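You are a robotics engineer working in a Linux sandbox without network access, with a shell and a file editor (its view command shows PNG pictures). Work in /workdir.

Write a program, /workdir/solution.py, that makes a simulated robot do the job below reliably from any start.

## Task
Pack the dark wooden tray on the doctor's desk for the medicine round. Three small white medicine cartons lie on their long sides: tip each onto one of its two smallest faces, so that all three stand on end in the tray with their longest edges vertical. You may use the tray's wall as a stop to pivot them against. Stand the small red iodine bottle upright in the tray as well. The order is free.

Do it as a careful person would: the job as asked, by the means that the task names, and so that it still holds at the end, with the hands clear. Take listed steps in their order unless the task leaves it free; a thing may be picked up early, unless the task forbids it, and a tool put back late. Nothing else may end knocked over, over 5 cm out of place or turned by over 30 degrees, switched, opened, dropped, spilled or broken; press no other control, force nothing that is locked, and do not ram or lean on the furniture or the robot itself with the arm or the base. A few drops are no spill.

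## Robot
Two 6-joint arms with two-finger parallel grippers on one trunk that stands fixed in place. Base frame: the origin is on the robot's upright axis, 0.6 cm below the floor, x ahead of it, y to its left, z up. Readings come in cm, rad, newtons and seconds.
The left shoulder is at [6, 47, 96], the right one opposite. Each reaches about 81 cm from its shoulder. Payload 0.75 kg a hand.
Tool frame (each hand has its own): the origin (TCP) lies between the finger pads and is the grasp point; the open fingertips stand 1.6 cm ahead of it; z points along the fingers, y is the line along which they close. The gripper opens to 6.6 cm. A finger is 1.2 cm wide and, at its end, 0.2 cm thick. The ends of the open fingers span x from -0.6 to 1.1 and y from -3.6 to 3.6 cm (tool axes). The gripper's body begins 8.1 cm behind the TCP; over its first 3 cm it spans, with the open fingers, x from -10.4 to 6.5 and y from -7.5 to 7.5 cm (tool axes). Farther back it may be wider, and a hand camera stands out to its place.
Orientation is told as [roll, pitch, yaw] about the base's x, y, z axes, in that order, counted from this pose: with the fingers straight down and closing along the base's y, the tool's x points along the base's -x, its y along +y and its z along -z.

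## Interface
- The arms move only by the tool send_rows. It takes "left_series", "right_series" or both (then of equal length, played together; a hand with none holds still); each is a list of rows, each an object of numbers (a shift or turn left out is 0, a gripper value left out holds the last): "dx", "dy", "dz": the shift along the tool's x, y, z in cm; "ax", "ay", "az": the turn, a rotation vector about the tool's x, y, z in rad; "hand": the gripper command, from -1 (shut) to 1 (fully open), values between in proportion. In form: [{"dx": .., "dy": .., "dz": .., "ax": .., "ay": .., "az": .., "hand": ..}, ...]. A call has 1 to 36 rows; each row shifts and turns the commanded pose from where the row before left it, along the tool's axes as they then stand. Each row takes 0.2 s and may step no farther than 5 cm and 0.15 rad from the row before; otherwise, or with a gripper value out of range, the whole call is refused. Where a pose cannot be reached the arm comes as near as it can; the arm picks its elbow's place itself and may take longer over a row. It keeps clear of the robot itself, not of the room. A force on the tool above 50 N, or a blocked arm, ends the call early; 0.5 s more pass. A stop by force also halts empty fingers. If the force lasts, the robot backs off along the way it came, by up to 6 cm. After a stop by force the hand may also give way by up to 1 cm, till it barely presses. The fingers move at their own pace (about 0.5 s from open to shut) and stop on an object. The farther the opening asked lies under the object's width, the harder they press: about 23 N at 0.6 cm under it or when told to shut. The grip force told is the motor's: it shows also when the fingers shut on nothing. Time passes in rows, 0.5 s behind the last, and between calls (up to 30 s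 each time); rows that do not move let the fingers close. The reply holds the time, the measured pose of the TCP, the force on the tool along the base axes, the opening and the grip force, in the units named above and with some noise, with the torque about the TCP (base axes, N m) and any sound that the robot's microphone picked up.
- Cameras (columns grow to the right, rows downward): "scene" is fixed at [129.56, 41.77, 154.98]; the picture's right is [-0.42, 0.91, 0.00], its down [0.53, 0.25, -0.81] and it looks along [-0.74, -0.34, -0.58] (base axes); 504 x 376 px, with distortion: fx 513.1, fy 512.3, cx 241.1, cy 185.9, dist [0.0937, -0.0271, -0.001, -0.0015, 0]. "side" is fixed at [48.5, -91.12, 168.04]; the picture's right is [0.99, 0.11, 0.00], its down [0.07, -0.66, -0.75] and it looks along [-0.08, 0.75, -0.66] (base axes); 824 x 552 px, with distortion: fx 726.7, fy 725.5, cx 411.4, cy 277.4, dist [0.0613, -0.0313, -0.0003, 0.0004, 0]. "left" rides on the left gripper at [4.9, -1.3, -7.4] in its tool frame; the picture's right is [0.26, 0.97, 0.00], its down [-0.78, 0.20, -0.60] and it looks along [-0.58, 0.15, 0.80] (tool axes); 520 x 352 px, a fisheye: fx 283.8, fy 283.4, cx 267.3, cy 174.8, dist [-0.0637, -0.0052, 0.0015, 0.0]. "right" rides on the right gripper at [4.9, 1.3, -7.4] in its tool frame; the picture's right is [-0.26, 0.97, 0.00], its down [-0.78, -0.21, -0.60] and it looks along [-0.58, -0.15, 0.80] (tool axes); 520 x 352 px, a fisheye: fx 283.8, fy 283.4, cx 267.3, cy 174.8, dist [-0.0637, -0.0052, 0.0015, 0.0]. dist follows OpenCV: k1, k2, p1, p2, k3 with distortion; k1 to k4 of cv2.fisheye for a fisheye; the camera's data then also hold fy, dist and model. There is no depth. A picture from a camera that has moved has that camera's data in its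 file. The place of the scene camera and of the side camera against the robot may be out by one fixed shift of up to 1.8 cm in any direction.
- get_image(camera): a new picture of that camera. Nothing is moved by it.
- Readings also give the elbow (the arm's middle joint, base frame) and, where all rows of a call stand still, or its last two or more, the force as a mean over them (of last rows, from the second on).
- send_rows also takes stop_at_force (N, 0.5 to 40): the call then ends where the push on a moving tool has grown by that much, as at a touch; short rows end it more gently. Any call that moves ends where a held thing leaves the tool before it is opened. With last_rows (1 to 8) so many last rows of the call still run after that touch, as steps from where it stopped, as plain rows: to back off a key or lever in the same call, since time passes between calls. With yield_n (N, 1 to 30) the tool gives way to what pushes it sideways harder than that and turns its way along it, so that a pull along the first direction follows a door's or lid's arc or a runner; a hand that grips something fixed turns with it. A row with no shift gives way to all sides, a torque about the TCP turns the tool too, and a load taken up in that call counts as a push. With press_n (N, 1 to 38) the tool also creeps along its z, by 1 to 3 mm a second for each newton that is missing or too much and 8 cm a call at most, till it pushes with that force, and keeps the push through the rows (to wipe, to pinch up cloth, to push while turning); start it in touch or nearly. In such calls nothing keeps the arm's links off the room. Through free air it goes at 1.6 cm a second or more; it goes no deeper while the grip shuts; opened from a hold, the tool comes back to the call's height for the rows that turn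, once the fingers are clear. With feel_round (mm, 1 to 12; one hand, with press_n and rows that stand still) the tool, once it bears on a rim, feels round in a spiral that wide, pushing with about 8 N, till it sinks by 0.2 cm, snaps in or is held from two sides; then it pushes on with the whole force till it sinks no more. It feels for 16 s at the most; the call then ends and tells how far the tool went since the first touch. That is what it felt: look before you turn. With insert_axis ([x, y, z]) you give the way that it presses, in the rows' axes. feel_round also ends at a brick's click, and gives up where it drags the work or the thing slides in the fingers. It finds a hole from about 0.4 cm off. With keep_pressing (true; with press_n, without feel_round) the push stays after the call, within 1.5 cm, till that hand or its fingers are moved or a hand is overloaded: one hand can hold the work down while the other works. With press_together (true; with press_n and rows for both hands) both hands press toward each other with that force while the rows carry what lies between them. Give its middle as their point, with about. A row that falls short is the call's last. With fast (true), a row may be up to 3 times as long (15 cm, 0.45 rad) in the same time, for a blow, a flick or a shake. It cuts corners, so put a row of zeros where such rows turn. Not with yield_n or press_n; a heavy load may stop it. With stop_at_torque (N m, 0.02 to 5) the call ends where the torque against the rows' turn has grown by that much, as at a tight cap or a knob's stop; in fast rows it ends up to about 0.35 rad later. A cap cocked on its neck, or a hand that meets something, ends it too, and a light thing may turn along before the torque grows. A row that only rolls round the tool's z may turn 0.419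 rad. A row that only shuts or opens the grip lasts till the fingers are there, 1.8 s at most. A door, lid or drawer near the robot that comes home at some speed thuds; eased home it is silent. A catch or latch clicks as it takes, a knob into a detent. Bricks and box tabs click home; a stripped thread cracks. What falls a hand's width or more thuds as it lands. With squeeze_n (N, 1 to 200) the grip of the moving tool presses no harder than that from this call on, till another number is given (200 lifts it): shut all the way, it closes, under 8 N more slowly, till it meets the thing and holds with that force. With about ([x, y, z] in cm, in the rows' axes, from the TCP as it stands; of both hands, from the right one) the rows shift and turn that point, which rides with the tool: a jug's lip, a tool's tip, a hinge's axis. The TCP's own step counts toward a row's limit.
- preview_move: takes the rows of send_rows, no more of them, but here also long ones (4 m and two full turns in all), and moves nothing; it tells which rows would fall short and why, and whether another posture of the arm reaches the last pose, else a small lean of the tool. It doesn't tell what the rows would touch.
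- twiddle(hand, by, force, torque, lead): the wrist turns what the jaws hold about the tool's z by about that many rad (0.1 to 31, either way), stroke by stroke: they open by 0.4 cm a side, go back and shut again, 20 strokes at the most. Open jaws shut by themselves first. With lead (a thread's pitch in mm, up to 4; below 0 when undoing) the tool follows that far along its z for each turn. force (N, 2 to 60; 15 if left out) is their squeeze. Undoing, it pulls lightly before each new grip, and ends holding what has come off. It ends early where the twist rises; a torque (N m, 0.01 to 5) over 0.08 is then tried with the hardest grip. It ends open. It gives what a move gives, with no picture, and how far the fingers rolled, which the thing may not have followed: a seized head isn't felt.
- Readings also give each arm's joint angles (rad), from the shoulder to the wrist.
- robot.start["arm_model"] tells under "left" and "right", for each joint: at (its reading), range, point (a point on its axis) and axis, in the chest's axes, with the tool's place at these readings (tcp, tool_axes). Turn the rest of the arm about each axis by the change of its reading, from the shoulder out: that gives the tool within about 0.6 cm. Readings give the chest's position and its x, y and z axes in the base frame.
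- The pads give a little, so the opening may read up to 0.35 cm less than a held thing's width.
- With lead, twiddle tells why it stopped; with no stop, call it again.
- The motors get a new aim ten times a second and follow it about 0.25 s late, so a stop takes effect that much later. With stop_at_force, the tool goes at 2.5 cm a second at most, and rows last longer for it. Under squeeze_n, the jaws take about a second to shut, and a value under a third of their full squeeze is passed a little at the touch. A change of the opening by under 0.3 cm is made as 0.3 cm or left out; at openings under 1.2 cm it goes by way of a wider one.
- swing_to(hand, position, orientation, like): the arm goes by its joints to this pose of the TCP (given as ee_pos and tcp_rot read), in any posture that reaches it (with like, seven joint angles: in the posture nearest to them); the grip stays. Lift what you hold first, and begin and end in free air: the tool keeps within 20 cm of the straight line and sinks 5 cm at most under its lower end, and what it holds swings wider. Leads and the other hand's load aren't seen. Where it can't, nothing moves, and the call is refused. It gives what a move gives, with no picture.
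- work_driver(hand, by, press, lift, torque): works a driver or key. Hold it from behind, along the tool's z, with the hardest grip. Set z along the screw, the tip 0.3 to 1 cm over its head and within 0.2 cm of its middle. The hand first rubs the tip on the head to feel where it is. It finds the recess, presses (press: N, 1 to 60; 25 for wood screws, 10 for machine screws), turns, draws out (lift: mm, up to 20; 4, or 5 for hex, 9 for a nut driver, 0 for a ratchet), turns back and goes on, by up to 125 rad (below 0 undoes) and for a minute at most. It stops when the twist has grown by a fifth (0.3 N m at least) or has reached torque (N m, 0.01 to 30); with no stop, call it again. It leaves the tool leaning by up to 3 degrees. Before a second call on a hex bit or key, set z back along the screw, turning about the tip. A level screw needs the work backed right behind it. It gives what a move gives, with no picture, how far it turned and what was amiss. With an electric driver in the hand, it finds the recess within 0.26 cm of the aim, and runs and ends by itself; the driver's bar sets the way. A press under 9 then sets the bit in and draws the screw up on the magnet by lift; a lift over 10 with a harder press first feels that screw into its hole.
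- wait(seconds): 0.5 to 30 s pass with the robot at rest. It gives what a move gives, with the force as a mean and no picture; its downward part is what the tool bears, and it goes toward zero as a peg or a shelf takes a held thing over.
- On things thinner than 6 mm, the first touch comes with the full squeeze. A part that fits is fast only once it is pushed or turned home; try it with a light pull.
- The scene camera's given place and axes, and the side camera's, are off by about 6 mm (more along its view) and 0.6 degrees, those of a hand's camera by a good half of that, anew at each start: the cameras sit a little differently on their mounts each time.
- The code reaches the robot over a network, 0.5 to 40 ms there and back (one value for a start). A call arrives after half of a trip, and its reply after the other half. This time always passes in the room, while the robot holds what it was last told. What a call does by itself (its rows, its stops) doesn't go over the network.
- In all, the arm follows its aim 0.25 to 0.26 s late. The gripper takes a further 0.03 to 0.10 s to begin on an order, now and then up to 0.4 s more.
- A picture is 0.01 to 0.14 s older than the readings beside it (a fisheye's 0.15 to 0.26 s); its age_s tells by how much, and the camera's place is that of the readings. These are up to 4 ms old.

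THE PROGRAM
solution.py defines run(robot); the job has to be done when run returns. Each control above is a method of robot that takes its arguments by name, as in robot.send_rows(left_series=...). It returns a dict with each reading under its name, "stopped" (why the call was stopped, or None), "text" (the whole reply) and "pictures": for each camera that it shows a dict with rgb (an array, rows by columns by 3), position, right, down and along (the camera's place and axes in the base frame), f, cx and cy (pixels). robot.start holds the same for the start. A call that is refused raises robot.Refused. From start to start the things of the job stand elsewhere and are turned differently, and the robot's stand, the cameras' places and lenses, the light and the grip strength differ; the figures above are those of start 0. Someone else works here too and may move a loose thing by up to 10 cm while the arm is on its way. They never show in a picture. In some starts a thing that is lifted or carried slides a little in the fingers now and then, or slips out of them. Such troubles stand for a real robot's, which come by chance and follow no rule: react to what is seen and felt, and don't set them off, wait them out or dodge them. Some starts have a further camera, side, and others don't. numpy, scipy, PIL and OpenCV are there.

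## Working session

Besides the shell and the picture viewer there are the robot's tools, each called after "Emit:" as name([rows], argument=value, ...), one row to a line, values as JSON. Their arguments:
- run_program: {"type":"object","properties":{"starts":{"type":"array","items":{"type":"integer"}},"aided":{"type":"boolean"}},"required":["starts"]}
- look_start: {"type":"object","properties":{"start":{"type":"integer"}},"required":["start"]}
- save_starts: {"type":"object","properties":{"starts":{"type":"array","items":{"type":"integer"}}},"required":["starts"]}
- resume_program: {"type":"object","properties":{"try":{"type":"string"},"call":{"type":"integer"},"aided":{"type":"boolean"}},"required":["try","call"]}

Start 0 reads:
clock: 0.0
left_ee_pos: [38.05, 17.41, 99.26]
left_tcp_rot: [0.009, 0.007, -0.002]
left_ft_force: [0.5, 0.4, 0.7]
left_wrist_torque: [0.04, -0.05, -0.01]
left_opening: 6.6
left_gripper_force: 0.2
left_joint angles: [0.747, 0.283, 0.0, 1.417, -0.002, 1.452, 0.744]
left_elbow: [16.4, 37.39, 123.09]
right_ee_pos: [26.22, -12.55, 109.68]
right_tcp_rot: [-0.012, 0.005, 0.0]
right_ft_force: [-0.2, -0.5, -0.4]
right_wrist_torque: [-0.03, 0.03, 0.04]
right_opening: 6.6
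right_gripper_force: 0.1
right_joint angles: [1.04, 0.159, 0.0, 1.244, 0.0, 1.751, 1.04]
right_elbow: [11.39, -37.8, 124.7]
chest position: [-0.01, -0.01, 96.0]
chest axes: [[1.0, -0.0003, 0.0], [0.0003, 1.0, 0.0], [0.0, 0.0, 1.0]]
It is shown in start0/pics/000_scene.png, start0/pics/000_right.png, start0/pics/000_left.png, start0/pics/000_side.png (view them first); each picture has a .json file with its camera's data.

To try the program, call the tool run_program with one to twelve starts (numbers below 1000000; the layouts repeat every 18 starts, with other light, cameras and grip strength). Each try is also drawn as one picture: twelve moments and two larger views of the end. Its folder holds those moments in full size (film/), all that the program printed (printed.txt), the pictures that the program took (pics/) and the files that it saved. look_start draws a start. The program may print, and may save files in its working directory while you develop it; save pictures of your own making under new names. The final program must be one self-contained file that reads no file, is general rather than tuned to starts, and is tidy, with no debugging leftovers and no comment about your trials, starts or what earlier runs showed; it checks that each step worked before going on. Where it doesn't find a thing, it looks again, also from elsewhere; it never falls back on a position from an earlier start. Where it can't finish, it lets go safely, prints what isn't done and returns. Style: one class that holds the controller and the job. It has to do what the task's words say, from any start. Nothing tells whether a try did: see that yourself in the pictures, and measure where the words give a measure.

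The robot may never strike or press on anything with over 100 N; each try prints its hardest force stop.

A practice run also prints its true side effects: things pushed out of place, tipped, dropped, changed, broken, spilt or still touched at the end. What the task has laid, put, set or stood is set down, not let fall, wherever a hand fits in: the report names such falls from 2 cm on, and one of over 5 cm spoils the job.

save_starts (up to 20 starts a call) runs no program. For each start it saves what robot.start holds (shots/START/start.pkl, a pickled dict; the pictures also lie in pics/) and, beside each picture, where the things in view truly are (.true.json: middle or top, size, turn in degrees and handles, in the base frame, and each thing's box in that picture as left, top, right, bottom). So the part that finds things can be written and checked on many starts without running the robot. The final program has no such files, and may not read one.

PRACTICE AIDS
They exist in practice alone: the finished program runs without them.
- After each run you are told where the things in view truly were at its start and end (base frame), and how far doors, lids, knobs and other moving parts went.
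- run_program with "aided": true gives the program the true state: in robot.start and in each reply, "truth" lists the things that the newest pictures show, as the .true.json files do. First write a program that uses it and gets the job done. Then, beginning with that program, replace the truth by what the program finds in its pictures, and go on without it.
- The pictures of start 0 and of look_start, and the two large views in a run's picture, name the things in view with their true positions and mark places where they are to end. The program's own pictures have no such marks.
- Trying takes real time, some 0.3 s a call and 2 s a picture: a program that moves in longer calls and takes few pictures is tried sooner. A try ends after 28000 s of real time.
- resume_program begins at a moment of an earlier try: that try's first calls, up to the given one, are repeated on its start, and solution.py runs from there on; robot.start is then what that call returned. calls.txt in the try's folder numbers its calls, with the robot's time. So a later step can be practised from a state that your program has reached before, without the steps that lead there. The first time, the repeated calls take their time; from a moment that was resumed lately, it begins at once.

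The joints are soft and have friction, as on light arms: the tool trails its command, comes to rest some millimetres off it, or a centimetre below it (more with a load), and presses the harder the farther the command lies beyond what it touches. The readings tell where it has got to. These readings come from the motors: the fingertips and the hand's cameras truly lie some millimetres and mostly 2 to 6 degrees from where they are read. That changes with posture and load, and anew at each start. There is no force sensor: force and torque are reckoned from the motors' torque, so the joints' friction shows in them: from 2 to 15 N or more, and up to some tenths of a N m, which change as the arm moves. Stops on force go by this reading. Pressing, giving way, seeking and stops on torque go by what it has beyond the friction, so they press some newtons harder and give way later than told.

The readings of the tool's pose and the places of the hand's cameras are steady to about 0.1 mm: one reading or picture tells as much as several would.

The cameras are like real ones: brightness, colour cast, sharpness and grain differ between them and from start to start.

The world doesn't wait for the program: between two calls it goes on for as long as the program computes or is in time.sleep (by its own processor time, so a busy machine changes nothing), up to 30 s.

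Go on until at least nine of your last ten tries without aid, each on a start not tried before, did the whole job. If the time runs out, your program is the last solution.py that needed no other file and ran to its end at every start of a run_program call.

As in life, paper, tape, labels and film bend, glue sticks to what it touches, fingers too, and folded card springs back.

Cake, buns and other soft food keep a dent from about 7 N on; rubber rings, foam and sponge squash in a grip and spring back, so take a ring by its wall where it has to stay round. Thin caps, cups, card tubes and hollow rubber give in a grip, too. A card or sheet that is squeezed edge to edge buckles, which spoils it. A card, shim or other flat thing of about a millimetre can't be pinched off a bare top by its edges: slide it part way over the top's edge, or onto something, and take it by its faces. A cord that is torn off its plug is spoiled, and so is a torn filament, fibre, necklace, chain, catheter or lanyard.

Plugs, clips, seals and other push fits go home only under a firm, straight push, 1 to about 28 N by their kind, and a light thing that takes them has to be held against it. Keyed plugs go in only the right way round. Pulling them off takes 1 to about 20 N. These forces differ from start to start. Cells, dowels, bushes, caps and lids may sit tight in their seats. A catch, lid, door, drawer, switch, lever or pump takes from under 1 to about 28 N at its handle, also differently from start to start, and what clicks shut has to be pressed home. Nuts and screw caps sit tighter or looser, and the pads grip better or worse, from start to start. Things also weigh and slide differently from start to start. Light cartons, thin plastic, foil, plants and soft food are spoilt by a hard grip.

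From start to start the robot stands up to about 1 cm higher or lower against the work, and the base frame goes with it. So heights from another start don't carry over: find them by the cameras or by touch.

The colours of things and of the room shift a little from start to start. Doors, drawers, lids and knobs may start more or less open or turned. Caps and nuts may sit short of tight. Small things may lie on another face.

```bash
cd /workdir; ls -laR . | head -60; cat start0/pics/*.json; nproc; python3 -V
```

```text
.:
total 16
drwxr-xr-x  4 agent agent 4096 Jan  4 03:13 .
drwxr-xr-x 22 root  root  4096 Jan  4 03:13 ..
drwxr-xr-x  2 agent agent 4096 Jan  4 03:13 pics
drwxr-xr-x  3 agent agent 4096 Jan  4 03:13 start0

./pics:
total 8
drwxr-xr-x 2 agent agent 4096 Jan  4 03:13 .
drwxr-xr-x 4 agent agent 4096 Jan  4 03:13 ..

./start0:
total 12
drwxr-xr-x 3 agent agent 4096 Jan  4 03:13 .
drwxr-xr-x 4 agent agent 4096 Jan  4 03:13 ..
drwxr-xr-x 2 agent agent 4096 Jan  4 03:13 pics

./start0/pics:
total 1532
drwxr-xr-x 2 agent agent   4096 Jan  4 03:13 .
drwxr-xr-x 3 agent agent   4096 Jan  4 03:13 ..
-rw-r--r-- 1 agent agent    270 Jan  1  1970 000_left.json
-rw-r--r-- 1 agent agent 245870 Jan  1  1970 000_left.png
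-rw-r--r-- 1 agent agent    272 Jan  1  1970 000_right.json
-rw-r--r-- 1 agent agent 234972 Jan  1  1970 000_right.png
-rw-r--r-- 1 agent agent    274 Jan  1  1970 000_scene.json
-rw-r--r-- 1 agent agent 331893 Jan  1  1970 000_scene.png
-rw-r--r-- 1 agent agent    274 Jan  1  1970 000_side.json
-rw-r--r-- 1 agent agent 718789 Jan  1  1970 000_side.png
{"position": [33.15, 16.02, 106.65], "right": [-0.2541, 0.9671, 0.0116], "down": [0.7802, 0.1979, 0.5934], "along": [0.5716, 0.1599, -0.8048], "f": 283.8, "cx": 267.3, "cy": 174.8, "fy": 283.4, "dist": [-0.0637, -0.0052, 0.0015, 0.0], "model": "fisheye", "age_s": 0.225}{"position": [21.49, -11.18, 117.15], "right": [0.2553, 0.9668, -0.0115], "down": [0.7791, -0.1986, 0.5947], "along": [0.5726, -0.1608, -0.8039], "f": 283.8, "cx": 267.3, "cy": 174.8, "fy": 283.4, "dist": [-0.0637, -0.0052, 0.0015, 0.0], "model": "fisheye", "age_s": 0.18}{"position": [129.56, 41.77, 154.98], "right": [-0.4234, 0.906, 0.0], "down": [0.527, 0.2463, -0.8134], "along": [-0.7369, -0.3444, -0.5817], "f": 513.1, "cx": 241.1, "cy": 185.9, "fy": 512.3, "dist": [0.0937, -0.0271, -0.001, -0.0015, 0], "model": "radial", "age_s": 0.114}{"position": [48.5, -91.12, 168.04], "right": [0.9938, 0.1115, 0.0], "down": [0.0737, -0.6575, -0.7498], "along": [-0.0836, 0.7451, -0.6617], "f": 726.7, "cx": 411.4, "cy": 277.4, "fy": 725.5, "dist": [0.0613, -0.0313, -0.0003, 0.0004, 0], "model": "radial", "age_s": 0.073}2
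Python 3.13.15
```

View /workdir/start0/pics/000_scene.png

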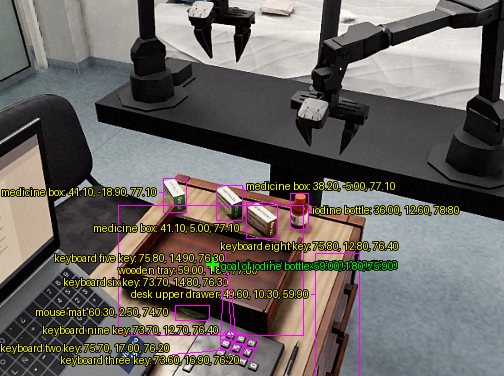

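View /workdir/start0/pics/000_right.png

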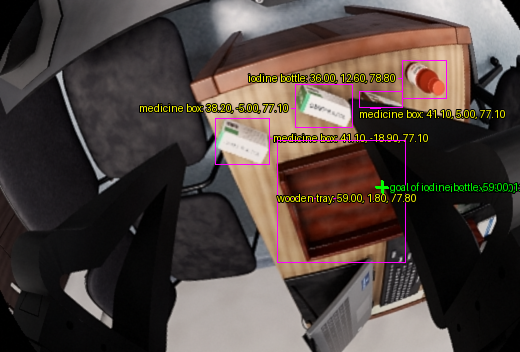

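View /workdir/start0/pics/000_left.png

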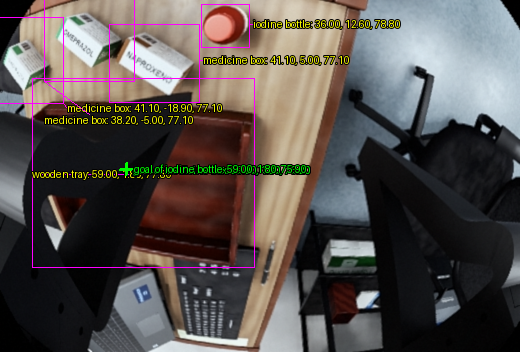

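View /workdir/start0/pics/000_side.png

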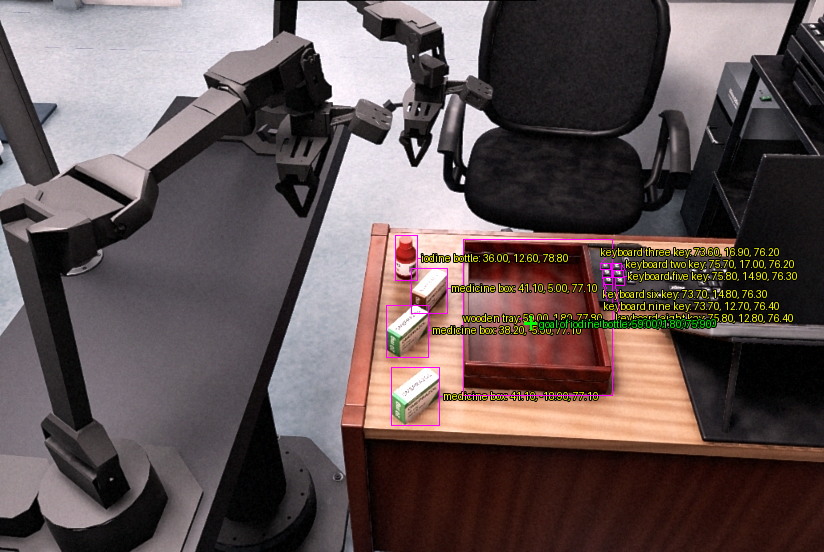

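Emit:
save_starts(starts=[0,1,2,3,4,5,6,7,8,9,10,11,12,13,14,15,16,17])

```text
shots/0: start.pkl, pics/000_scene.true.json, pics/000_right.true.json, pics/000_left.true.json, pics/000_side.true.json
shots/1: start.pkl, pics/000_scene.true.json, pics/000_right.true.json, pics/000_left.true.json, pics/000_side.true.json
shots/2: start.pkl, pics/000_scene.true.json, pics/000_right.true.json, pics/000_left.true.json, pics/000_side.true.json
shots/3: start.pkl, pics/000_scene.true.json, pics/000_right.true.json, pics/000_left.true.json, pics/000_side.true.json
shots/4: start.pkl, pics/000_scene.true.json, pics/000_right.true.json, pics/000_left.true.json, pics/000_side.true.json
shots/5: start.pkl, pics/000_scene.true.json, pics/000_right.true.json, pics/000_left.true.json, pics/000_side.true.json
shots/6: start.pkl, pics/000_scene.true.json, pics/000_right.true.json, pics/000_left.true.json, pics/000_side.true.json
shots/7: start.pkl, pics/000_scene.true.json, pics/000_right.true.json, pics/000_left.true.json, pics/000_side.true.json
shots/8: start.pkl, pics/000_scene.true.json, pics/000_right.true.json, pics/000_left.true.json, pics/000_side.true.json
shots/9: start.pkl, pics/000_scene.true.json, pics/000_right.true.json, pics/000_left.true.json, pics/000_side.true.json
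shots/10: start.pkl, pics/000_scene.true.json, pics/000_right.true.json, pics/000_left.true.json, pics/000_side.true.json
shots/11: start.pkl, pics/000_scene.true.json, pics/000_right.true.json, pics/000_left.true.json, pics/000_side.true.json
shots/12: start.pkl, pics/000_scene.true.json, pics/000_right.true.json, pics/000_left.true.json, pics/000_side.true.json
shots/13: start.pkl, pics/000_scene.true.json, pics/000_right.true.json, pics/000_left.true.json, pics/000_side.true.json
shots/14: start.pkl, pics/000_scene.true.json, pics/000_right.true.json, pics/000_left.true.json, pics/000_side.true.json
shots/15: start.pkl, pics/000_scene.true.json, pics/000_right.true.json, pics/000_left.true.json, pics/000_side.true.json
shots/16: start.pkl, pics/000_scene.true.json, pics/000_right.true.json, pics/000_left.true.json, pics/000_side.true.json
shots/17: start.pkl, pics/000_scene.true.json, pics/000_right.true.json, pics/000_left.true.json, pics/000_side.true.json
```

```bash
cd /workdir; ls shots/0 shots/0/pics; cat shots/0/pics/000_scene.true.json; echo; python3 -c "
import pickle,pprint
d=pickle.load(open('shots/0/start.pkl','rb'))
for k,v in d.items():
    if k=='pictures':
        for c,p in v.items():
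            print(c,{a:(b if a!='rgb' else b.shape) for a,b in p.items()})
    else: print(k, ':'); pprint.pprint(v,width=200)
"
```

```text
shots/0:
pics
start.pkl

shots/0/pics:
000_left.json
000_left.png
000_left.true.json
000_right.json
000_right.png
000_right.true.json
000_scene.json
000_scene.png
000_scene.true.json
000_side.json
000_side.png
000_side.true.json
{"time_s": 0.0, "things": [{"name": "medicine box", "centre": [41.1, -18.9, 77.1], "size": [7.8, 3.0, 5.0], "yaw": 51.0, "tilt": 0, "foot_top_z": [74.6, 79.6], "box": [163, 178, 186, 212]}, {"name": "wooden tray", "centre": [59.0, 1.8, 77.8], "size": [32.0, 23.0, 5.8], "yaw": -87.0, "tilt": 0, "foot_top_z": [74.9, 80.7], "box": [118, 205, 303, 335]}, {"name": "medicine box", "centre": [38.2, -5.0, 77.1], "size": [7.8, 3.0, 5.0], "yaw": 57.0, "tilt": 0, "foot_top_z": [74.6, 79.6], "box": [216, 185, 242, 220]}, {"name": "medicine box", "centre": [41.1, 5.0, 77.1], "size": [7.8, 3.0, 5.0], "yaw": 63.0, "tilt": 0, "foot_top_z": [74.6, 79.6], "box": [246, 202, 277, 238]}, {"name": "iodine bottle", "centre": [36.0, 12.6, 78.8], "size": [4.0, 4.0, 8.5], "yaw": -72.0, "tilt": 0, "foot_top_z": [74.6, 83.1], "box": [290, 193, 308, 229]}, {"name": "wooden tray", "top": [59.0, 1.8, 75.9], "size": [28.0, 20.0], "yaw": -87.0}, {"name": "mouse mat", "centre": [60.3, 2.5, 74.7], "size": [23.0, 21.0, 0.3], "yaw": -157.0, "tilt": 0, "foot_top_z": [74.6, 74.9], "box": [175, 305, 209, 320]}, {"name": "desk upper drawer", "centre": [49.6, 10.3, 59.9], "handles": [[48.1, 29.4, 64.8]], "moves": "slides", "axis": [-0.05, 1.0, 0.0], "now": 0.0, "shut_open": [0.0, 33.0], "box": [315, 253, 359, 383]}, {"name": "keyboard three key", "centre": [73.6, 16.9, 76.2], "handles": [[73.6, 16.9, 76.5]], "moves": "slides", "axis": [0.0, -0.04,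 -1.0], "now": -0.0, "shut_open": [0.0, 0.2], "box": [246, 338, 257, 348]}, {"name": "keyboard six key", "centre": [73.7, 14.8, 76.3], "handles": [[73.7, 14.8, 76.6]], "moves": "slides", "axis": [0.0, -0.04, -1.0], "now": -0.0, "shut_open": [0.0, 0.2], "box": [235, 334, 246, 344]}, {"name": "keyboard nine key", "centre": [73.7, 12.7, 76.4], "handles": [[73.7, 12.7, 76.7]], "moves": "slides", "axis": [0.0, -0.04, -1.0], "now": -0.0, "shut_open": [0.0, 0.2], "box": [225, 331, 236, 340]}, {"name": "keyboard two key", "centre": [75.7, 17.0, 76.2], "handles": [[75.7, 17.0, 76.5]], "moves": "slides", "axis": [0.0, -0.04, -1.0], "now": -0.0, "shut_open": [0.0, 0.2], "box": [242, 347, 253, 358]}, {"name": "keyboard five key", "centre": [75.8, 14.9, 76.3], "handles": [[75.8, 14.9, 76.6]], "moves": "slides", "axis": [0.0, -0.04, -1.0], "now": -0.0, "shut_open": [0.0, 0.2], "box": [231, 343, 242, 353]}, {"name": "keyboard eight key", "centre": [75.8, 12.8, 76.4], "handles": [[75.8, 12.8, 76.7]], "moves": "slides", "axis": [0.0, -0.04, -1.0], "now": -0.0, "shut_open": [0.0, 0.2], "box": [220, 339, 231, 349]}]}
stopped :
None
text :
('clock: 0.0\n'
 'left_ee_pos: [38.05, 17.41, 99.26]\n'
 'left_tcp_rot: [0.009, 0.007, -0.002]\n'
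 'left_ft_force: [0.5, 0.4, 0.7]\n'
 'left_wrist_torque: [0.04, -0.05, -0.01]\n'
 'left_opening: 6.6\n'
 'left_gripper_force: 0.2\n'
 'left_joint angles: [0.747, 0.283, 0.0, 1.417, -0.002, 1.452, 0.744]\n'
 'left_elbow: [16.4, 37.39, 123.09]\n'
 'right_ee_pos: [26.22, -12.55, 109.68]\n'
 'right_tcp_rot: [-0.012, 0.005, 0.0]\n'
 'right_ft_force: [-0.2, -0.5, -0.4]\n'
 'right_wrist_torque: [-0.03, 0.03, 0.04]\n'
 'right_opening: 6.6\n'
 'right_gripper_force: 0.1\n'
 'right_joint angles: [1.04, 0.159, 0.0, 1.244, 0.0, 1.751, 1.04]\n'
 'right_elbow: [11.39, -37.8, 124.7]\n'
 'chest position: [-0.01, -0.01, 96.0]\n'
 'chest axes: [[1.0, -0.0003, 0.0], [0.0003, 1.0, 0.0], [0.0, 0.0, 1.0]]')
clock :
0.0
left_ee_pos :
[38.05, 17.41, 99.26]
left_tcp_rot :
[0.009, 0.007, -0.002]
left_ft_force :
[0.5, 0.4, 0.7]
left_wrist_torque :
[0.04, -0.05, -0.01]
left_opening :
6.6
left_gripper_force :
0.2
left_joint angles :
[0.747, 0.283, 0.0, 1.417, -0.002, 1.452, 0.744]
left_elbow :
[16.4, 37.39, 123.09]
right_ee_pos :
[26.22, -12.55, 109.68]
right_tcp_rot :
[-0.012, 0.005, 0.0]
right_ft_force :
[-0.2, -0.5, -0.4]
right_wrist_torque :
[-0.03, 0.03, 0.04]
right_opening :
6.6
right_gripper_force :
0.1
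right_joint angles :
[1.04, 0.159, 0.0, 1.244, 0.0, 1.751, 1.04]
right_elbow :
[11.39, -37.8, 124.7]
chest position :
[-0.01, -0.01, 96.0]
chest axes :
[[1.0, -0.0003, 0.0], [0.0003, 1.0, 0.0], [0.0, 0.0, 1.0]]
scene {'position': array([129.56,  41.77, 154.98]), 'right': array([-0.4234,  0.906 ,  0.    ]), 'down': array([ 0.527 ,  0.2463, -0.8134]), 'along': array([-0.7369, -0.3444, -0.5817]), 'f': 513.1, 'cx': 241.1, 'cy': 185.9, 'fy': 512.3, 'dist': array([ 0.0937, -0.0271, -0.001 , -0.0015,  0.    ]), 'model': 'radial', 'age_s': 0.114, 'rgb': (376, 504, 3)}
right {'position': array([ 21.49, -11.18, 117.15]), 'right': array([ 0.2553,  0.9668, -0.0115]), 'down': array([ 0.7791, -0.1986,  0.5947]), 'along': array([ 0.5726, -0.1608, -0.8039]), 'f': 283.8, 'cx': 267.3, 'cy': 174.8, 'fy': 283.4, 'dist': array([-0.0637, -0.0052,  0.0015,  0.    ]), 'model': 'fisheye', 'age_s': 0.18, 'rgb': (352, 520, 3)}
left {'position': array([ 33.15,  16.02, 106.65]), 'right': array([-0.2541,  0.9671,  0.0116]), 'down': array([0.7802, 0.1979, 0.5934]), 'along': array([ 0.5716,  0.1599, -0.8048]), 'f': 283.8, 'cx': 267.3, 'cy': 174.8, 'fy': 283.4, 'dist': array([-0.0637, -0.0052,  0.0015,  0.    ]), 'model': 'fisheye', 'age_s': 0.225, 'rgb': (352, 520, 3)}
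side {'position': array([ 48.5 , -91.12, 168.04]), 'right': array([0.9938, 0.1115, 0.    ]), 'down': array([ 0.0737, -0.6575, -0.7498]), 'along': array([-0.0836,  0.7451, -0.6617]), 'f': 726.7, 'cx': 411.4, 'cy': 277.4, 'fy': 725.5, 'dist': array([ 0.0613, -0.0313, -0.0003,  0.0004,  0.    ]), 'model': 'radial', 'age_s': 0.073, 'rgb': (552, 824, 3)}
arm_model :
{'left': {'at': [0.7463, 0.28309, 0.0, 1.41791, -0.00122, 1.45246, 0.74368],
          'axis': [[0.0, 0.0, -1.0], [0.6789, 0.7343, 0.0], [0.0, 0.0, 0.0], [0.6789, 0.7343, 0.0], [-0.728, 0.6731, 0.1299], [0.679, 0.7342, 0.0011], [0.008, -0.009, 0.9999]],
          'point': [[6.0, 47.0, -4.81], [6.0, 47.0, 0.0], [6.0, 47.0, 0.0], [16.35, 37.43, 27.14], [30.91, 23.97, 24.54], [38.19, 17.23, 23.25], [38.11, 17.33, 12.77]],
          'range': [[-3.05433, 3.05433], [-1.81514, 1.22173], [0.0, 0.0], [0.03491, 3.10669], [-3.05433, 3.05433], [-1.8326, 2.19911], [-3.05433, 3.05433]],
          'slides': [False, False, False, False, False, False, False],
          'tcp': [38.04, 17.41, 3.27],
          'tool_axes': [[-1.0, 0.0018, 0.0072], [0.0019, 1.0, 0.0089], [-0.0072, 0.009, -0.9999]]},
 'right': {'at': [1.04074, 0.15917, 0.0, 1.24512, -0.00035, 1.75091, 1.03952],
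           'axis': [[0.0, 0.0, 1.0], [-0.8628, 0.5056, 0.0], [0.0, 0.0, 0.0], [-0.8628, 0.5056, 0.0], [0.4986, 0.8508, 0.1658], [-0.8628, 0.5056, -0.0003], [-0.0066, -0.0118, -0.9999]],
           'point': [[6.0, -47.0, -4.8], [6.0, -47.0, 0.0], [6.0, -47.0, 0.0], [11.38, -37.83, 28.68], [21.35, -20.81, 31.99], [26.33, -12.3, 33.65], [26.26, -12.42, 23.18]],
           'range': [[-3.05433, 3.05433], [-1.81514, 1.22173], [0.0, 0.0], [0.03491, 3.10669], [-3.05433, 3.05433], [-1.8326, 2.19911], [-3.05433, 3.05433]],
           'slides': [False, False, False, False, False, False, False],
           'tcp': [26.21, -12.54, 13.68],
           'tool_axes': [[-1.0, -0.0004, 0.0058], [-0.0004, 0.9999, -0.0118], [-0.0058, -0.0118, -0.9999]]}}
```

```bash
cd /workdir; cat > summ.py <<'E'
import json,glob,pickle,sys,os
import numpy as np
for s in sorted(int(x) for x in os.listdir('shots')):
    d=pickle.load(open(f'shots/{s}/start.pkl','rb'))
    seen={}
    for f in glob.glob(f'shots/{s}/pics/*.true.json'):
        for t in json.load(open(f))['things']:
            if t['name'].startswith('keyb') or 'drawer' in t['name']: continue
            seen[(t['name'],tuple(t.get('centre',t.get('top'))))]=t
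    print('==',s,list(d['pictures']),d['left_ee_pos'],d['right_ee_pos'],d['left_tcp_rot'],d['right_tcp_rot'],'chest',d['chest position'], 'sh',d['arm_model']['left']['point'][1], 'scene',d['pictures']['scene']['position'],d['pictures']['scene']['rgb'].shape, d['pictures']['left']['rgb'].shape,d['pictures']['left']['f'])
    for k,t in sorted(seen.items()):
        print('   ',t['name'],t.get('centre',t.get('top')),t.get('size'),t.get('yaw'),t.get('tilt'),t.get('foot_top_z'))
E
python3 summ.py
```

```text
== 0 ['scene', 'right', 'left', 'side'] [38.05, 17.41, 99.26] [26.22, -12.55, 109.68] [0.009, 0.007, -0.002] [-0.012, 0.005, 0.0] chest [-0.01, -0.01, 96.0] sh [6.0, 47.0, 0.0] scene [129.56  41.77 154.98] (376, 504, 3) (352, 520, 3) 283.8
    iodine bottle [36.0, 12.6, 78.8] [4.0, 4.0, 8.5] -72.0 0 [74.6, 83.1]
    medicine box [38.2, -5.0, 77.1] [7.8, 3.0, 5.0] 57.0 0 [74.6, 79.6]
    medicine box [41.1, -18.9, 77.1] [7.8, 3.0, 5.0] 51.0 0 [74.6, 79.6]
    medicine box [41.1, 5.0, 77.1] [7.8, 3.0, 5.0] 63.0 0 [74.6, 79.6]
    mouse mat [60.3, 2.5, 74.7] [23.0, 21.0, 0.3] -157.0 0 [74.6, 74.9]
    wooden tray [59.0, 1.8, 75.9] [28.0, 20.0] -87.0 None None
    wooden tray [59.0, 1.8, 77.8] [32.0, 23.0, 5.8] -87.0 0 [74.9, 80.7]
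== 1 ['scene', 'right', 'left', 'side'] [30.98, 17.23, 110.53] [33.27, -12.14, 98.67] [0.009, 0.007, -0.002] [-0.011, 0.007, 0.0] chest [0.0, 0.01, 96.01] sh [6.0, 47.0, 0.0] scene [ 86.92  44.67 141.64] (376, 504, 3) (352, 520, 3) 283.8
    iodine bottle [50.0, 23.0, 78.3] [4.0, 4.0, 8.5] -150.0 0 [74.0, 82.5]
    medicine box [31.1, -12.3, 76.5] [7.8, 3.0, 5.0] 124.0 0 [74.0, 79.0]
    medicine box [32.0, -2.1, 76.5] [7.8, 3.0, 5.0] -171.0 0 [74.0, 79.0]
    medicine box [38.0, 12.7, 76.5] [7.8, 3.0, 5.0] 44.0 0 [74.0, 79.0]
    mouse mat [56.1, 2.9, 74.2] [23.0, 21.0, 0.3] -161.0 0 [74.0, 74.3]
    wooden tray [54.8, 2.3, 75.3] [28.0, 20.0] -91.0 None None
    wooden tray [54.8, 2.3, 77.2] [32.0, 23.0, 5.8] -91.0 0 [74.3, 80.1]
== 2 ['scene', 'right', 'left', 'side'] [31.23, 16.79, 108.71] [38.7, -15.83, 98.21] [0.008, 0.009, 0.0] [-0.009, 0.007, 0.002] chest [-0.02, -0.01, 95.98] sh [6.0, 47.0, 0.0] scene [ 66.87 -59.74 137.41] (376, 504, 3) (352, 520, 3) 283.8
    iodine bottle [40.0, 21.2, 77.8] [4.0, 4.0, 8.5] -93.0 0 [73.6, 82.1]
    medicine box [32.9, 13.0, 76.1] [7.8, 3.0, 5.0] -112.0 0 [73.6, 78.6]
    medicine box [39.2, -2.8, 76.1] [7.8, 3.0, 5.0] -133.0 0 [73.6, 78.6]
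    medicine box [42.6, -15.6, 76.1] [7.8, 3.0, 5.0] -82.0 0 [73.6, 78.6]
    mouse mat [58.3, 5.6, 73.7] [23.0, 21.0, 0.3] -157.0 0 [73.6, 73.9]
    wooden tray [57.0, 4.9, 74.9] [28.0, 20.0] -87.0 None None
    wooden tray [57.0, 4.9, 76.7] [32.0, 23.0, 5.8] -87.0 0 [73.8, 79.6]
== 3 ['scene', 'right', 'left', 'side'] [26.04, 12.79, 109.78] [32.65, -13.63, 101.52] [0.01, 0.004, 0.0] [-0.009, 0.009, -0.002] chest [-0.0, 0.01, 96.01] sh [6.0, 47.0, 0.0] scene [ 97.93 -33.56 182.01] (376, 504, 3) (352, 520, 3) 283.8
    iodine bottle [28.8, 23.3, 78.7] [4.0, 4.0, 8.5] 178.0 0 [74.4, 82.9]
    medicine box [25.6, 16.0, 76.9] [7.8, 3.0, 5.0] 95.0 0 [74.4, 79.4]
    medicine box [29.6, -0.8, 76.9] [7.8, 3.0, 5.0] -46.0 0 [74.4, 79.4]
    medicine box [31.6, -20.2, 76.9] [7.8, 3.0, 5.0] 143.0 0 [74.4, 79.4]
    mouse mat [51.2, 1.6, 74.5] [23.0, 21.0, 0.3] -162.0 0 [74.4, 74.7]
    wooden tray [49.9, 1.0, 75.7] [28.0, 20.0] -92.0 None None
    wooden tray [49.9, 1.0, 77.6] [32.0, 23.0, 5.8] -92.0 0 [74.7, 80.5]
== 4 ['scene', 'right', 'left', 'side'] [33.2, 12.29, 98.6] [26.1, -12.59, 107.13] [0.011, 0.007, 0.0] [-0.009, 0.009, 0.0] chest [-0.01, -0.0, 95.99] sh [6.0, 47.0, 0.0] scene [ 67.27 -27.78 157.86] (376, 504, 3) (352, 520, 3) 283.8
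    iodine bottle [26.9, 16.0, 78.2] [4.0, 4.0, 8.5] 150.0 0 [74.0, 82.5]
    medicine box [29.1, -4.8, 76.5] [7.8, 3.0, 5.0] 41.0 0 [74.0, 79.0]
    medicine box [32.2, 9.1, 76.5] [7.8, 3.0, 5.0] -21.0 0 [74.0, 79.0]
    medicine box [33.2, -14.1, 76.5] [7.8, 3.0, 5.0] 14.0 0 [74.0, 79.0]
    mouse mat [51.3, 0.8, 74.1] [23.0, 21.0, 0.3] -158.0 0 [74.0, 74.3]
    wooden tray [50.0, 0.1, 75.3] [28.0, 20.0] -88.0 None None
    wooden tray [50.0, 0.1, 77.1] [32.0, 23.0, 5.8] -88.0 0 [74.2, 80.0]
== 5 ['scene', 'right', 'left', 'side'] [32.45, 14.31, 102.26] [33.22, -12.2, 104.66] [0.01, 0.007, -0.002] [-0.01, 0.007, -0.001] chest [0.01, -0.01, 96.0] sh [6.0, 47.0, 0.0] scene [ 67.2   62.06 133.14] (376, 504, 3) (352, 520, 3) 283.8
    iodine bottle [30.1, 22.2, 78.7] [4.0, 4.0, 8.5] -171.0 0 [74.5, 83.0]
    medicine box [28.0, -17.9, 77.0] [7.8, 3.0, 5.0] 66.0 0 [74.5, 79.5]
    medicine box [28.9, -5.5, 77.0] [7.8, 3.0, 5.0] -145.0 0 [74.5, 79.5]
    medicine box [36.3, -1.3, 77.0] [7.8, 3.0, 5.0] -96.0 0 [74.5, 79.5]
    mouse mat [52.8, 1.3, 74.6] [23.0, 21.0, 0.3] -162.0 0 [74.5, 74.8]
    wooden tray [51.5, 0.7, 75.8] [28.0, 20.0] -92.0 None None
    wooden tray [51.5, 0.7, 77.7] [32.0, 23.0, 5.8] -92.0 0 [74.8, 80.6]
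== 6 ['scene', 'right', 'left', 'side'] [32.52, 14.05, 101.14] [33.46, -11.54, 98.8] [0.01, 0.007, -0.003] [-0.012, 0.009, 0.0] chest [0.0, 0.01, 96.02] sh [6.0, 47.0, 0.0] scene [ 72.75  35.08 156.77] (376, 504, 3) (352, 520, 3) 283.8
    iodine bottle [37.5, 20.3, 78.5] [4.0, 4.0, 8.5] 8.0 0 [74.2, 82.7]
    medicine box [41.7, 11.4, 76.7] [7.8, 3.0, 5.0] -144.0 0 [74.2, 79.2]
    medicine box [42.3, -12.6, 76.7] [7.8, 3.0, 5.0] 79.0 0 [74.2, 79.2]
    medicine box [42.9, 0.9, 76.7] [7.8, 3.0, 5.0] 63.0 0 [74.2, 79.2]
    mouse mat [59.9, -1.8, 74.4] [23.0, 21.0, 0.3] -165.0 0 [74.2, 74.5]
    wooden tray [58.5, -2.3, 75.6] [28.0, 20.0] -95.0 None None
    wooden tray [58.5, -2.3, 77.4] [32.0, 23.0, 5.8] -95.0 0 [74.5, 80.3]
== 7 ['scene', 'right', 'left', 'side'] [33.4, 11.91, 99.61] [33.02, -12.93, 99.61] [0.012, 0.007, 0.0] [-0.011, 0.007, 0.002] chest [-0.02, -0.01, 96.0] sh [6.0, 47.0, 0.0] scene [ 71.94 -33.85 159.72] (376, 504, 3) (352, 520, 3) 283.8
    iodine bottle [28.0, 15.4, 79.2] [4.0, 4.0, 8.5] 120.0 0 [75.0, 83.5]
    medicine box [31.4, -5.2, 77.5] [7.8, 3.0, 5.0] -54.0 0 [75.0, 80.0]
    medicine box [34.1, 5.1, 77.5] [7.8, 3.0, 5.0] -53.0 0 [75.0, 80.0]
    medicine box [35.2, -17.8, 77.5] [7.8, 3.0, 5.0] -122.0 0 [75.0, 80.0]
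    mouse mat [53.9, 5.4, 75.1] [23.0, 21.0, 0.3] -153.0 0 [75.0, 75.3]
    wooden tray [52.7, 4.6, 76.3] [28.0, 20.0] -83.0 None None
    wooden tray [52.7, 4.6, 78.2] [32.0, 23.0, 5.8] -83.0 0 [75.3, 81.1]
== 8 ['scene', 'right', 'left', 'side'] [28.6, 4.94, 104.01] [33.22, -25.45, 110.42] [0.012, 0.007, 0.0] [-0.005, 0.003, 0.001] chest [0.0, 0.01, 96.0] sh [6.0, 47.0, 0.0] scene [130.55  20.79 159.4 ] (376, 504, 3) (352, 520, 3) 283.8
    iodine bottle [41.8, 7.3, 78.7] [4.0, 4.0, 8.5] 127.0 0 [74.4, 82.9]
    medicine box [37.6, -2.1, 76.9] [7.8, 3.0, 5.0] 38.0 0 [74.4, 79.4]
    medicine box [38.4, -21.6, 76.9] [7.8, 3.0, 5.0] -176.0 0 [74.4, 79.4]
    medicine box [38.4, -12.7, 76.9] [7.8, 3.0, 5.0] 5.0 0 [74.4, 79.4]
    mouse mat [59.6, -7.9, 74.6] [23.0, 21.0, 0.3] -166.0 0 [74.4, 74.7]
    wooden tray [58.2, -8.4, 75.8] [28.0, 20.0] -96.0 None None
    wooden tray [58.2, -8.4, 77.6] [32.0, 23.0, 5.8] -96.0 0 [74.7, 80.5]
== 9 ['scene', 'right', 'left', 'side'] [33.23, 12.17, 98.39] [26.66, -11.46, 106.58] [0.009, 0.009, -0.002] [-0.01, 0.007, 0.0] chest [-0.0, -0.0, 96.0] sh [6.0, 47.0, 0.0] scene [ 64.59 -45.62 148.85] (376, 504, 3) (352, 520, 3) 283.8
    iodine bottle [25.3, 19.5, 78.0] [4.0, 4.0, 8.5] -137.0 0 [73.8, 82.3]
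    medicine box [30.1, -8.5, 76.3] [7.8, 3.0, 5.0] -130.0 0 [73.8, 78.8]
    medicine box [30.4, 2.9, 76.3] [7.8, 3.0, 5.0] 114.0 0 [73.8, 78.8]
    medicine box [33.9, -17.7, 76.3] [7.8, 3.0, 5.0] -66.0 0 [73.8, 78.8]
    mouse mat [51.9, 0.5, 73.9] [23.0, 21.0, 0.3] -157.0 0 [73.8, 74.1]
    wooden tray [50.7, -0.2, 75.1] [28.0, 20.0] -87.0 None None
    wooden tray [50.7, -0.2, 77.0] [32.0, 23.0, 5.8] -87.0 0 [74.1, 79.9]
== 10 ['scene', 'right', 'left', 'side'] [39.75, 24.41, 101.42] [34.14, -9.31, 98.63] [0.009, 0.009, -0.002] [-0.012, 0.005, -0.001] chest [0.0, 0.0, 95.99] sh [6.0, 47.0, 0.0] scene [ 91.67   7.79 154.33] (376, 504, 3) (352, 520, 3) 283.8
    iodine bottle [34.4, 23.2, 78.3] [4.0, 4.0, 8.5] 88.0 0 [74.1, 82.6]
    medicine box [33.0, -13.5, 76.6] [7.8, 3.0, 5.0] 171.0 0 [74.1, 79.1]
    medicine box [33.4, -4.0, 76.6] [7.8, 3.0, 5.0] -93.0 0 [74.1, 79.1]
    medicine box [38.6, 10.5, 76.6] [7.8, 3.0, 5.0] 173.0 0 [74.1, 79.1]
    mouse mat [58.3, -0.4, 74.2] [23.0, 21.0, 0.3] -165.0 0 [74.1, 74.4]
    wooden tray [56.9, -0.9, 75.4] [28.0, 20.0] -95.0 None None
    wooden tray [56.9, -0.9, 77.2] [32.0, 23.0, 5.8] -95.0 0 [74.3, 80.1]
== 11 ['scene', 'right', 'left', 'side'] [26.61, 11.67, 109.05] [32.69, -13.53, 98.72] [0.014, 0.007, -0.002] [-0.008, 0.009, 0.0] chest [0.01, 0.0, 96.02] sh [6.0, 47.0, 0.0] scene [ 36.75  67.31 134.41] (376, 504, 3) (352, 520, 3) 283.8
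    iodine bottle [36.7, 18.3, 78.3] [4.0, 4.0, 8.5] -70.0 0 [74.1, 82.6]
    medicine box [27.9, 0.8, 76.6] [7.8, 3.0, 5.0] 96.0 0 [74.1, 79.1]
    medicine box [28.2, -18.5, 76.6] [7.8, 3.0, 5.0] 16.0 0 [74.1, 79.1]
    medicine box [33.6, -6.1, 76.6] [7.8, 3.0, 5.0] 74.0 0 [74.1, 79.1]
    wooden tray [51.7, -5.4, 75.4] [28.0, 20.0] -94.0 None None
    wooden tray [51.7, -5.4, 77.3] [32.0, 23.0, 5.8] -94.0 0 [74.4, 80.2]
== 12 ['scene', 'right', 'left', 'side'] [31.18, 16.85, 107.32] [33.66, -11.0, 104.79] [0.009, 0.009, 0.0] [-0.009, 0.007, 0.0] chest [0.01, -0.01, 96.01] sh [6.0, 47.0, 0.0] scene [ 88.93  19.53 145.11] (376, 504, 3) (352, 520, 3) 283.8
    iodine bottle [29.6, 18.1, 79.0] [4.0, 4.0, 8.5] -51.0 0 [74.7, 83.2]
    medicine box [27.9, -1.4, 77.2] [7.8, 3.0, 5.0] -162.0 0 [74.7, 79.7]
    medicine box [28.2, 7.1, 77.2] [7.8, 3.0, 5.0] 108.0 0 [74.7, 79.7]
    medicine box [32.4, -12.3, 77.2] [7.8, 3.0, 5.0] 64.0 0 [74.7, 79.7]
    mouse mat [51.1, -1.3, 74.9] [23.0, 21.0, 0.3] -161.0 0 [74.7, 75.0]
    wooden tray [49.8, -2.0, 76.0] [28.0, 20.0] -91.0 None None
    wooden tray [49.8, -2.0, 77.9] [32.0, 23.0, 5.8] -91.0 0 [75.0, 80.8]
== 13 ['scene', 'right', 'left', 'side'] [31.01, 17.15, 107.92] [33.18, -12.37, 104.88] [0.008, 0.007, 0.0] [-0.01, 0.007, -0.001] chest [-0.0, -0.01, 96.0] sh [6.0, 47.0, 0.0] scene [110.27  -5.37 132.81] (376, 504, 3) (352, 520, 3) 283.8
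    iodine bottle [51.0, 20.2, 78.9] [4.0, 4.0, 8.5] -102.0 0 [74.7, 83.2]
    medicine box [34.6, -1.1, 77.2] [7.8, 3.0, 5.0] 86.0 0 [74.7, 79.7]
    medicine box [37.4, -21.5, 77.2] [7.8, 3.0, 5.0] -163.0 0 [74.7, 79.7]
    medicine box [38.4, 7.6, 77.2] [7.8, 3.0, 5.0] 160.0 0 [74.7, 79.7]
    mouse mat [60.0, -0.7, 74.8] [23.0, 21.0, 0.3] -164.0 0 [74.7, 75.0]
    wooden tray [58.7, -1.3, 76.0] [28.0, 20.0] -94.0 None None
    wooden tray [58.7, -1.3, 77.8] [32.0, 23.0, 5.8] -94.0 0 [74.9, 80.7]
== 14 ['scene', 'right', 'left', 'side'] [32.55, 14.02, 101.55] [32.98, -12.9, 103.21] [0.014, 0.009, 0.0] [-0.01, 0.007, 0.002] chest [0.0, 0.01, 95.99] sh [6.0, 47.0, 0.0] scene [ 97.33   3.94 141.25] (376, 504, 3) (352, 520, 3) 283.8
    iodine bottle [30.7, 17.7, 78.0] [4.0, 4.0, 8.5] -9.0 0 [73.7, 82.2]
    medicine box [30.0, -16.2, 76.2] [7.8, 3.0, 5.0] 95.0 0 [73.7, 78.7]
    medicine box [30.3, -3.2, 76.2] [7.8, 3.0, 5.0] 21.0 0 [73.7, 78.7]
    medicine box [34.2, 7.4, 76.2] [7.8, 3.0, 5.0] -84.0 0 [73.7, 78.7]
    mouse mat [53.6, -3.6, 73.9] [23.0, 21.0, 0.3] -166.0 0 [73.7, 74.0]
    wooden tray [52.3, -4.1, 75.1] [28.0, 20.0] -96.0 None None
    wooden tray [52.3, -4.1, 76.9] [32.0, 23.0, 5.8] -96.0 0 [74.0, 79.8]
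== 15 ['scene', 'right', 'left', 'side'] [27.48, 9.51, 105.52] [35.54, -22.08, 103.15] [0.012, 0.005, 0.0] [-0.007, 0.007, 0.002] chest [-0.02, -0.01, 95.99] sh [6.0, 47.0, 0.0] scene [ 67.84  44.21 149.38] (376, 504, 3) (352, 520, 3) 283.8
    iodine bottle [39.0, 12.7, 77.9] [4.0, 4.0, 8.5] 103.0 0 [73.7, 82.2]
    medicine box [34.5, -1.2, 76.2] [7.8, 3.0, 5.0] -1.0 0 [73.7, 78.7]
    medicine box [37.3, -20.9, 76.2] [7.8, 3.0, 5.0] -137.0 0 [73.7, 78.7]
    medicine box [38.6, -10.2, 76.2] [7.8, 3.0, 5.0] -96.0 0 [73.7, 78.7]
    mouse mat [57.4, -3.2, 73.8] [23.0, 21.0, 0.3] -163.0 0 [73.6, 73.9]
    wooden tray [56.0, -3.7, 75.0] [28.0, 20.0] -93.0 None None
    wooden tray [56.0, -3.7, 76.8] [32.0, 23.0, 5.8] -93.0 0 [73.9, 79.7]
== 16 ['scene', 'right', 'left', 'side'] [30.61, 17.95, 109.7] [34.39, -8.18, 102.37] [0.008, 0.007, 0.0] [-0.01, 0.009, 0.002] chest [0.0, -0.01, 96.01] sh [6.0, 47.0, 0.0] scene [ 65.07  45.49 152.06] (376, 504, 3) (352, 520, 3) 283.8
    iodine bottle [36.0, 23.5, 78.2] [4.0, 4.0, 8.5] -94.0 0 [74.0, 82.5]
    medicine box [29.7, 1.6, 76.5] [7.8, 3.0, 5.0] -177.0 0 [74.0, 79.0]
    medicine box [31.0, -6.0, 76.5] [7.8, 3.0, 5.0] -11.0 0 [74.0, 79.0]
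    medicine box [31.1, 9.1, 76.5] [7.8, 3.0, 5.0] -79.0 0 [74.0, 79.0]
    mouse mat [52.5, 3.0, 74.1] [23.0, 21.0, 0.3] -154.0 0 [74.0, 74.3]
    wooden tray [51.3, 2.2, 75.3] [28.0, 20.0] -84.0 None None
    wooden tray [51.3, 2.2, 77.1] [32.0, 23.0, 5.8] -84.0 0 [74.2, 80.0]
== 17 ['scene', 'right', 'left', 'side'] [26.79, 11.31, 107.25] [26.5, -11.78, 107.46] [0.014, 0.007, 0.0] [-0.01, 0.007, 0.002] chest [0.01, -0.0, 96.0] sh [6.0, 47.0, 0.0] scene [ 34.78  62.19 143.65] (376, 504, 3) (352, 520, 3) 283.8
    iodine bottle [33.2, 22.6, 79.0] [4.0, 4.0, 8.5] 18.0 0 [74.7, 83.2]
    medicine box [35.5, -8.2, 77.2] [7.8, 3.0, 5.0] 168.0 0 [74.7, 79.7]
    medicine box [36.1, 7.3, 77.2] [7.8, 3.0, 5.0] 109.0 0 [74.7, 79.7]
    medicine box [37.0, -20.2, 77.2] [7.8, 3.0, 5.0] 131.0 0 [74.7, 79.7]
    wooden tray [56.4, 0.2, 76.1] [28.0, 20.0] -93.0 None None
    wooden tray [56.4, 0.2, 77.9] [32.0, 23.0, 5.8] -93.0 0 [75.0, 80.8]
```

```bash
cd /workdir; cat > mont.py <<'E'
import pickle,sys,cv2,numpy as np
cam=sys.argv[1]; ss=[int(x) for x in sys.argv[3:]]
ims=[]
for s in ss:
    d=pickle.load(open(f'shots/{s}/start.pkl','rb'))
    if cam not in d['pictures']: continue
    im=d['pictures'][cam]['rgb'][:,:,::-1].copy()
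    im=cv2.resize(im,(560,400))
    cv2.putText(im,str(s),(5,25),0,0.8,(0,255,255),2)
    ims.append(im)
while len(ims)%3: ims.append(np.zeros_like(ims[0]))
cv2.imwrite(sys.argv[2],np.vstack([np.hstack(ims[i:i+3]) for i in range(0,len(ims),3)]))
E
mkdir -p v; python3 mont.py scene v/a.png 0 1 2 3 4 5 6 7 8;python3 mont.py scene v/b.png 9 10 11 12 13 14 15 16 17
```

```text
(no output)
```

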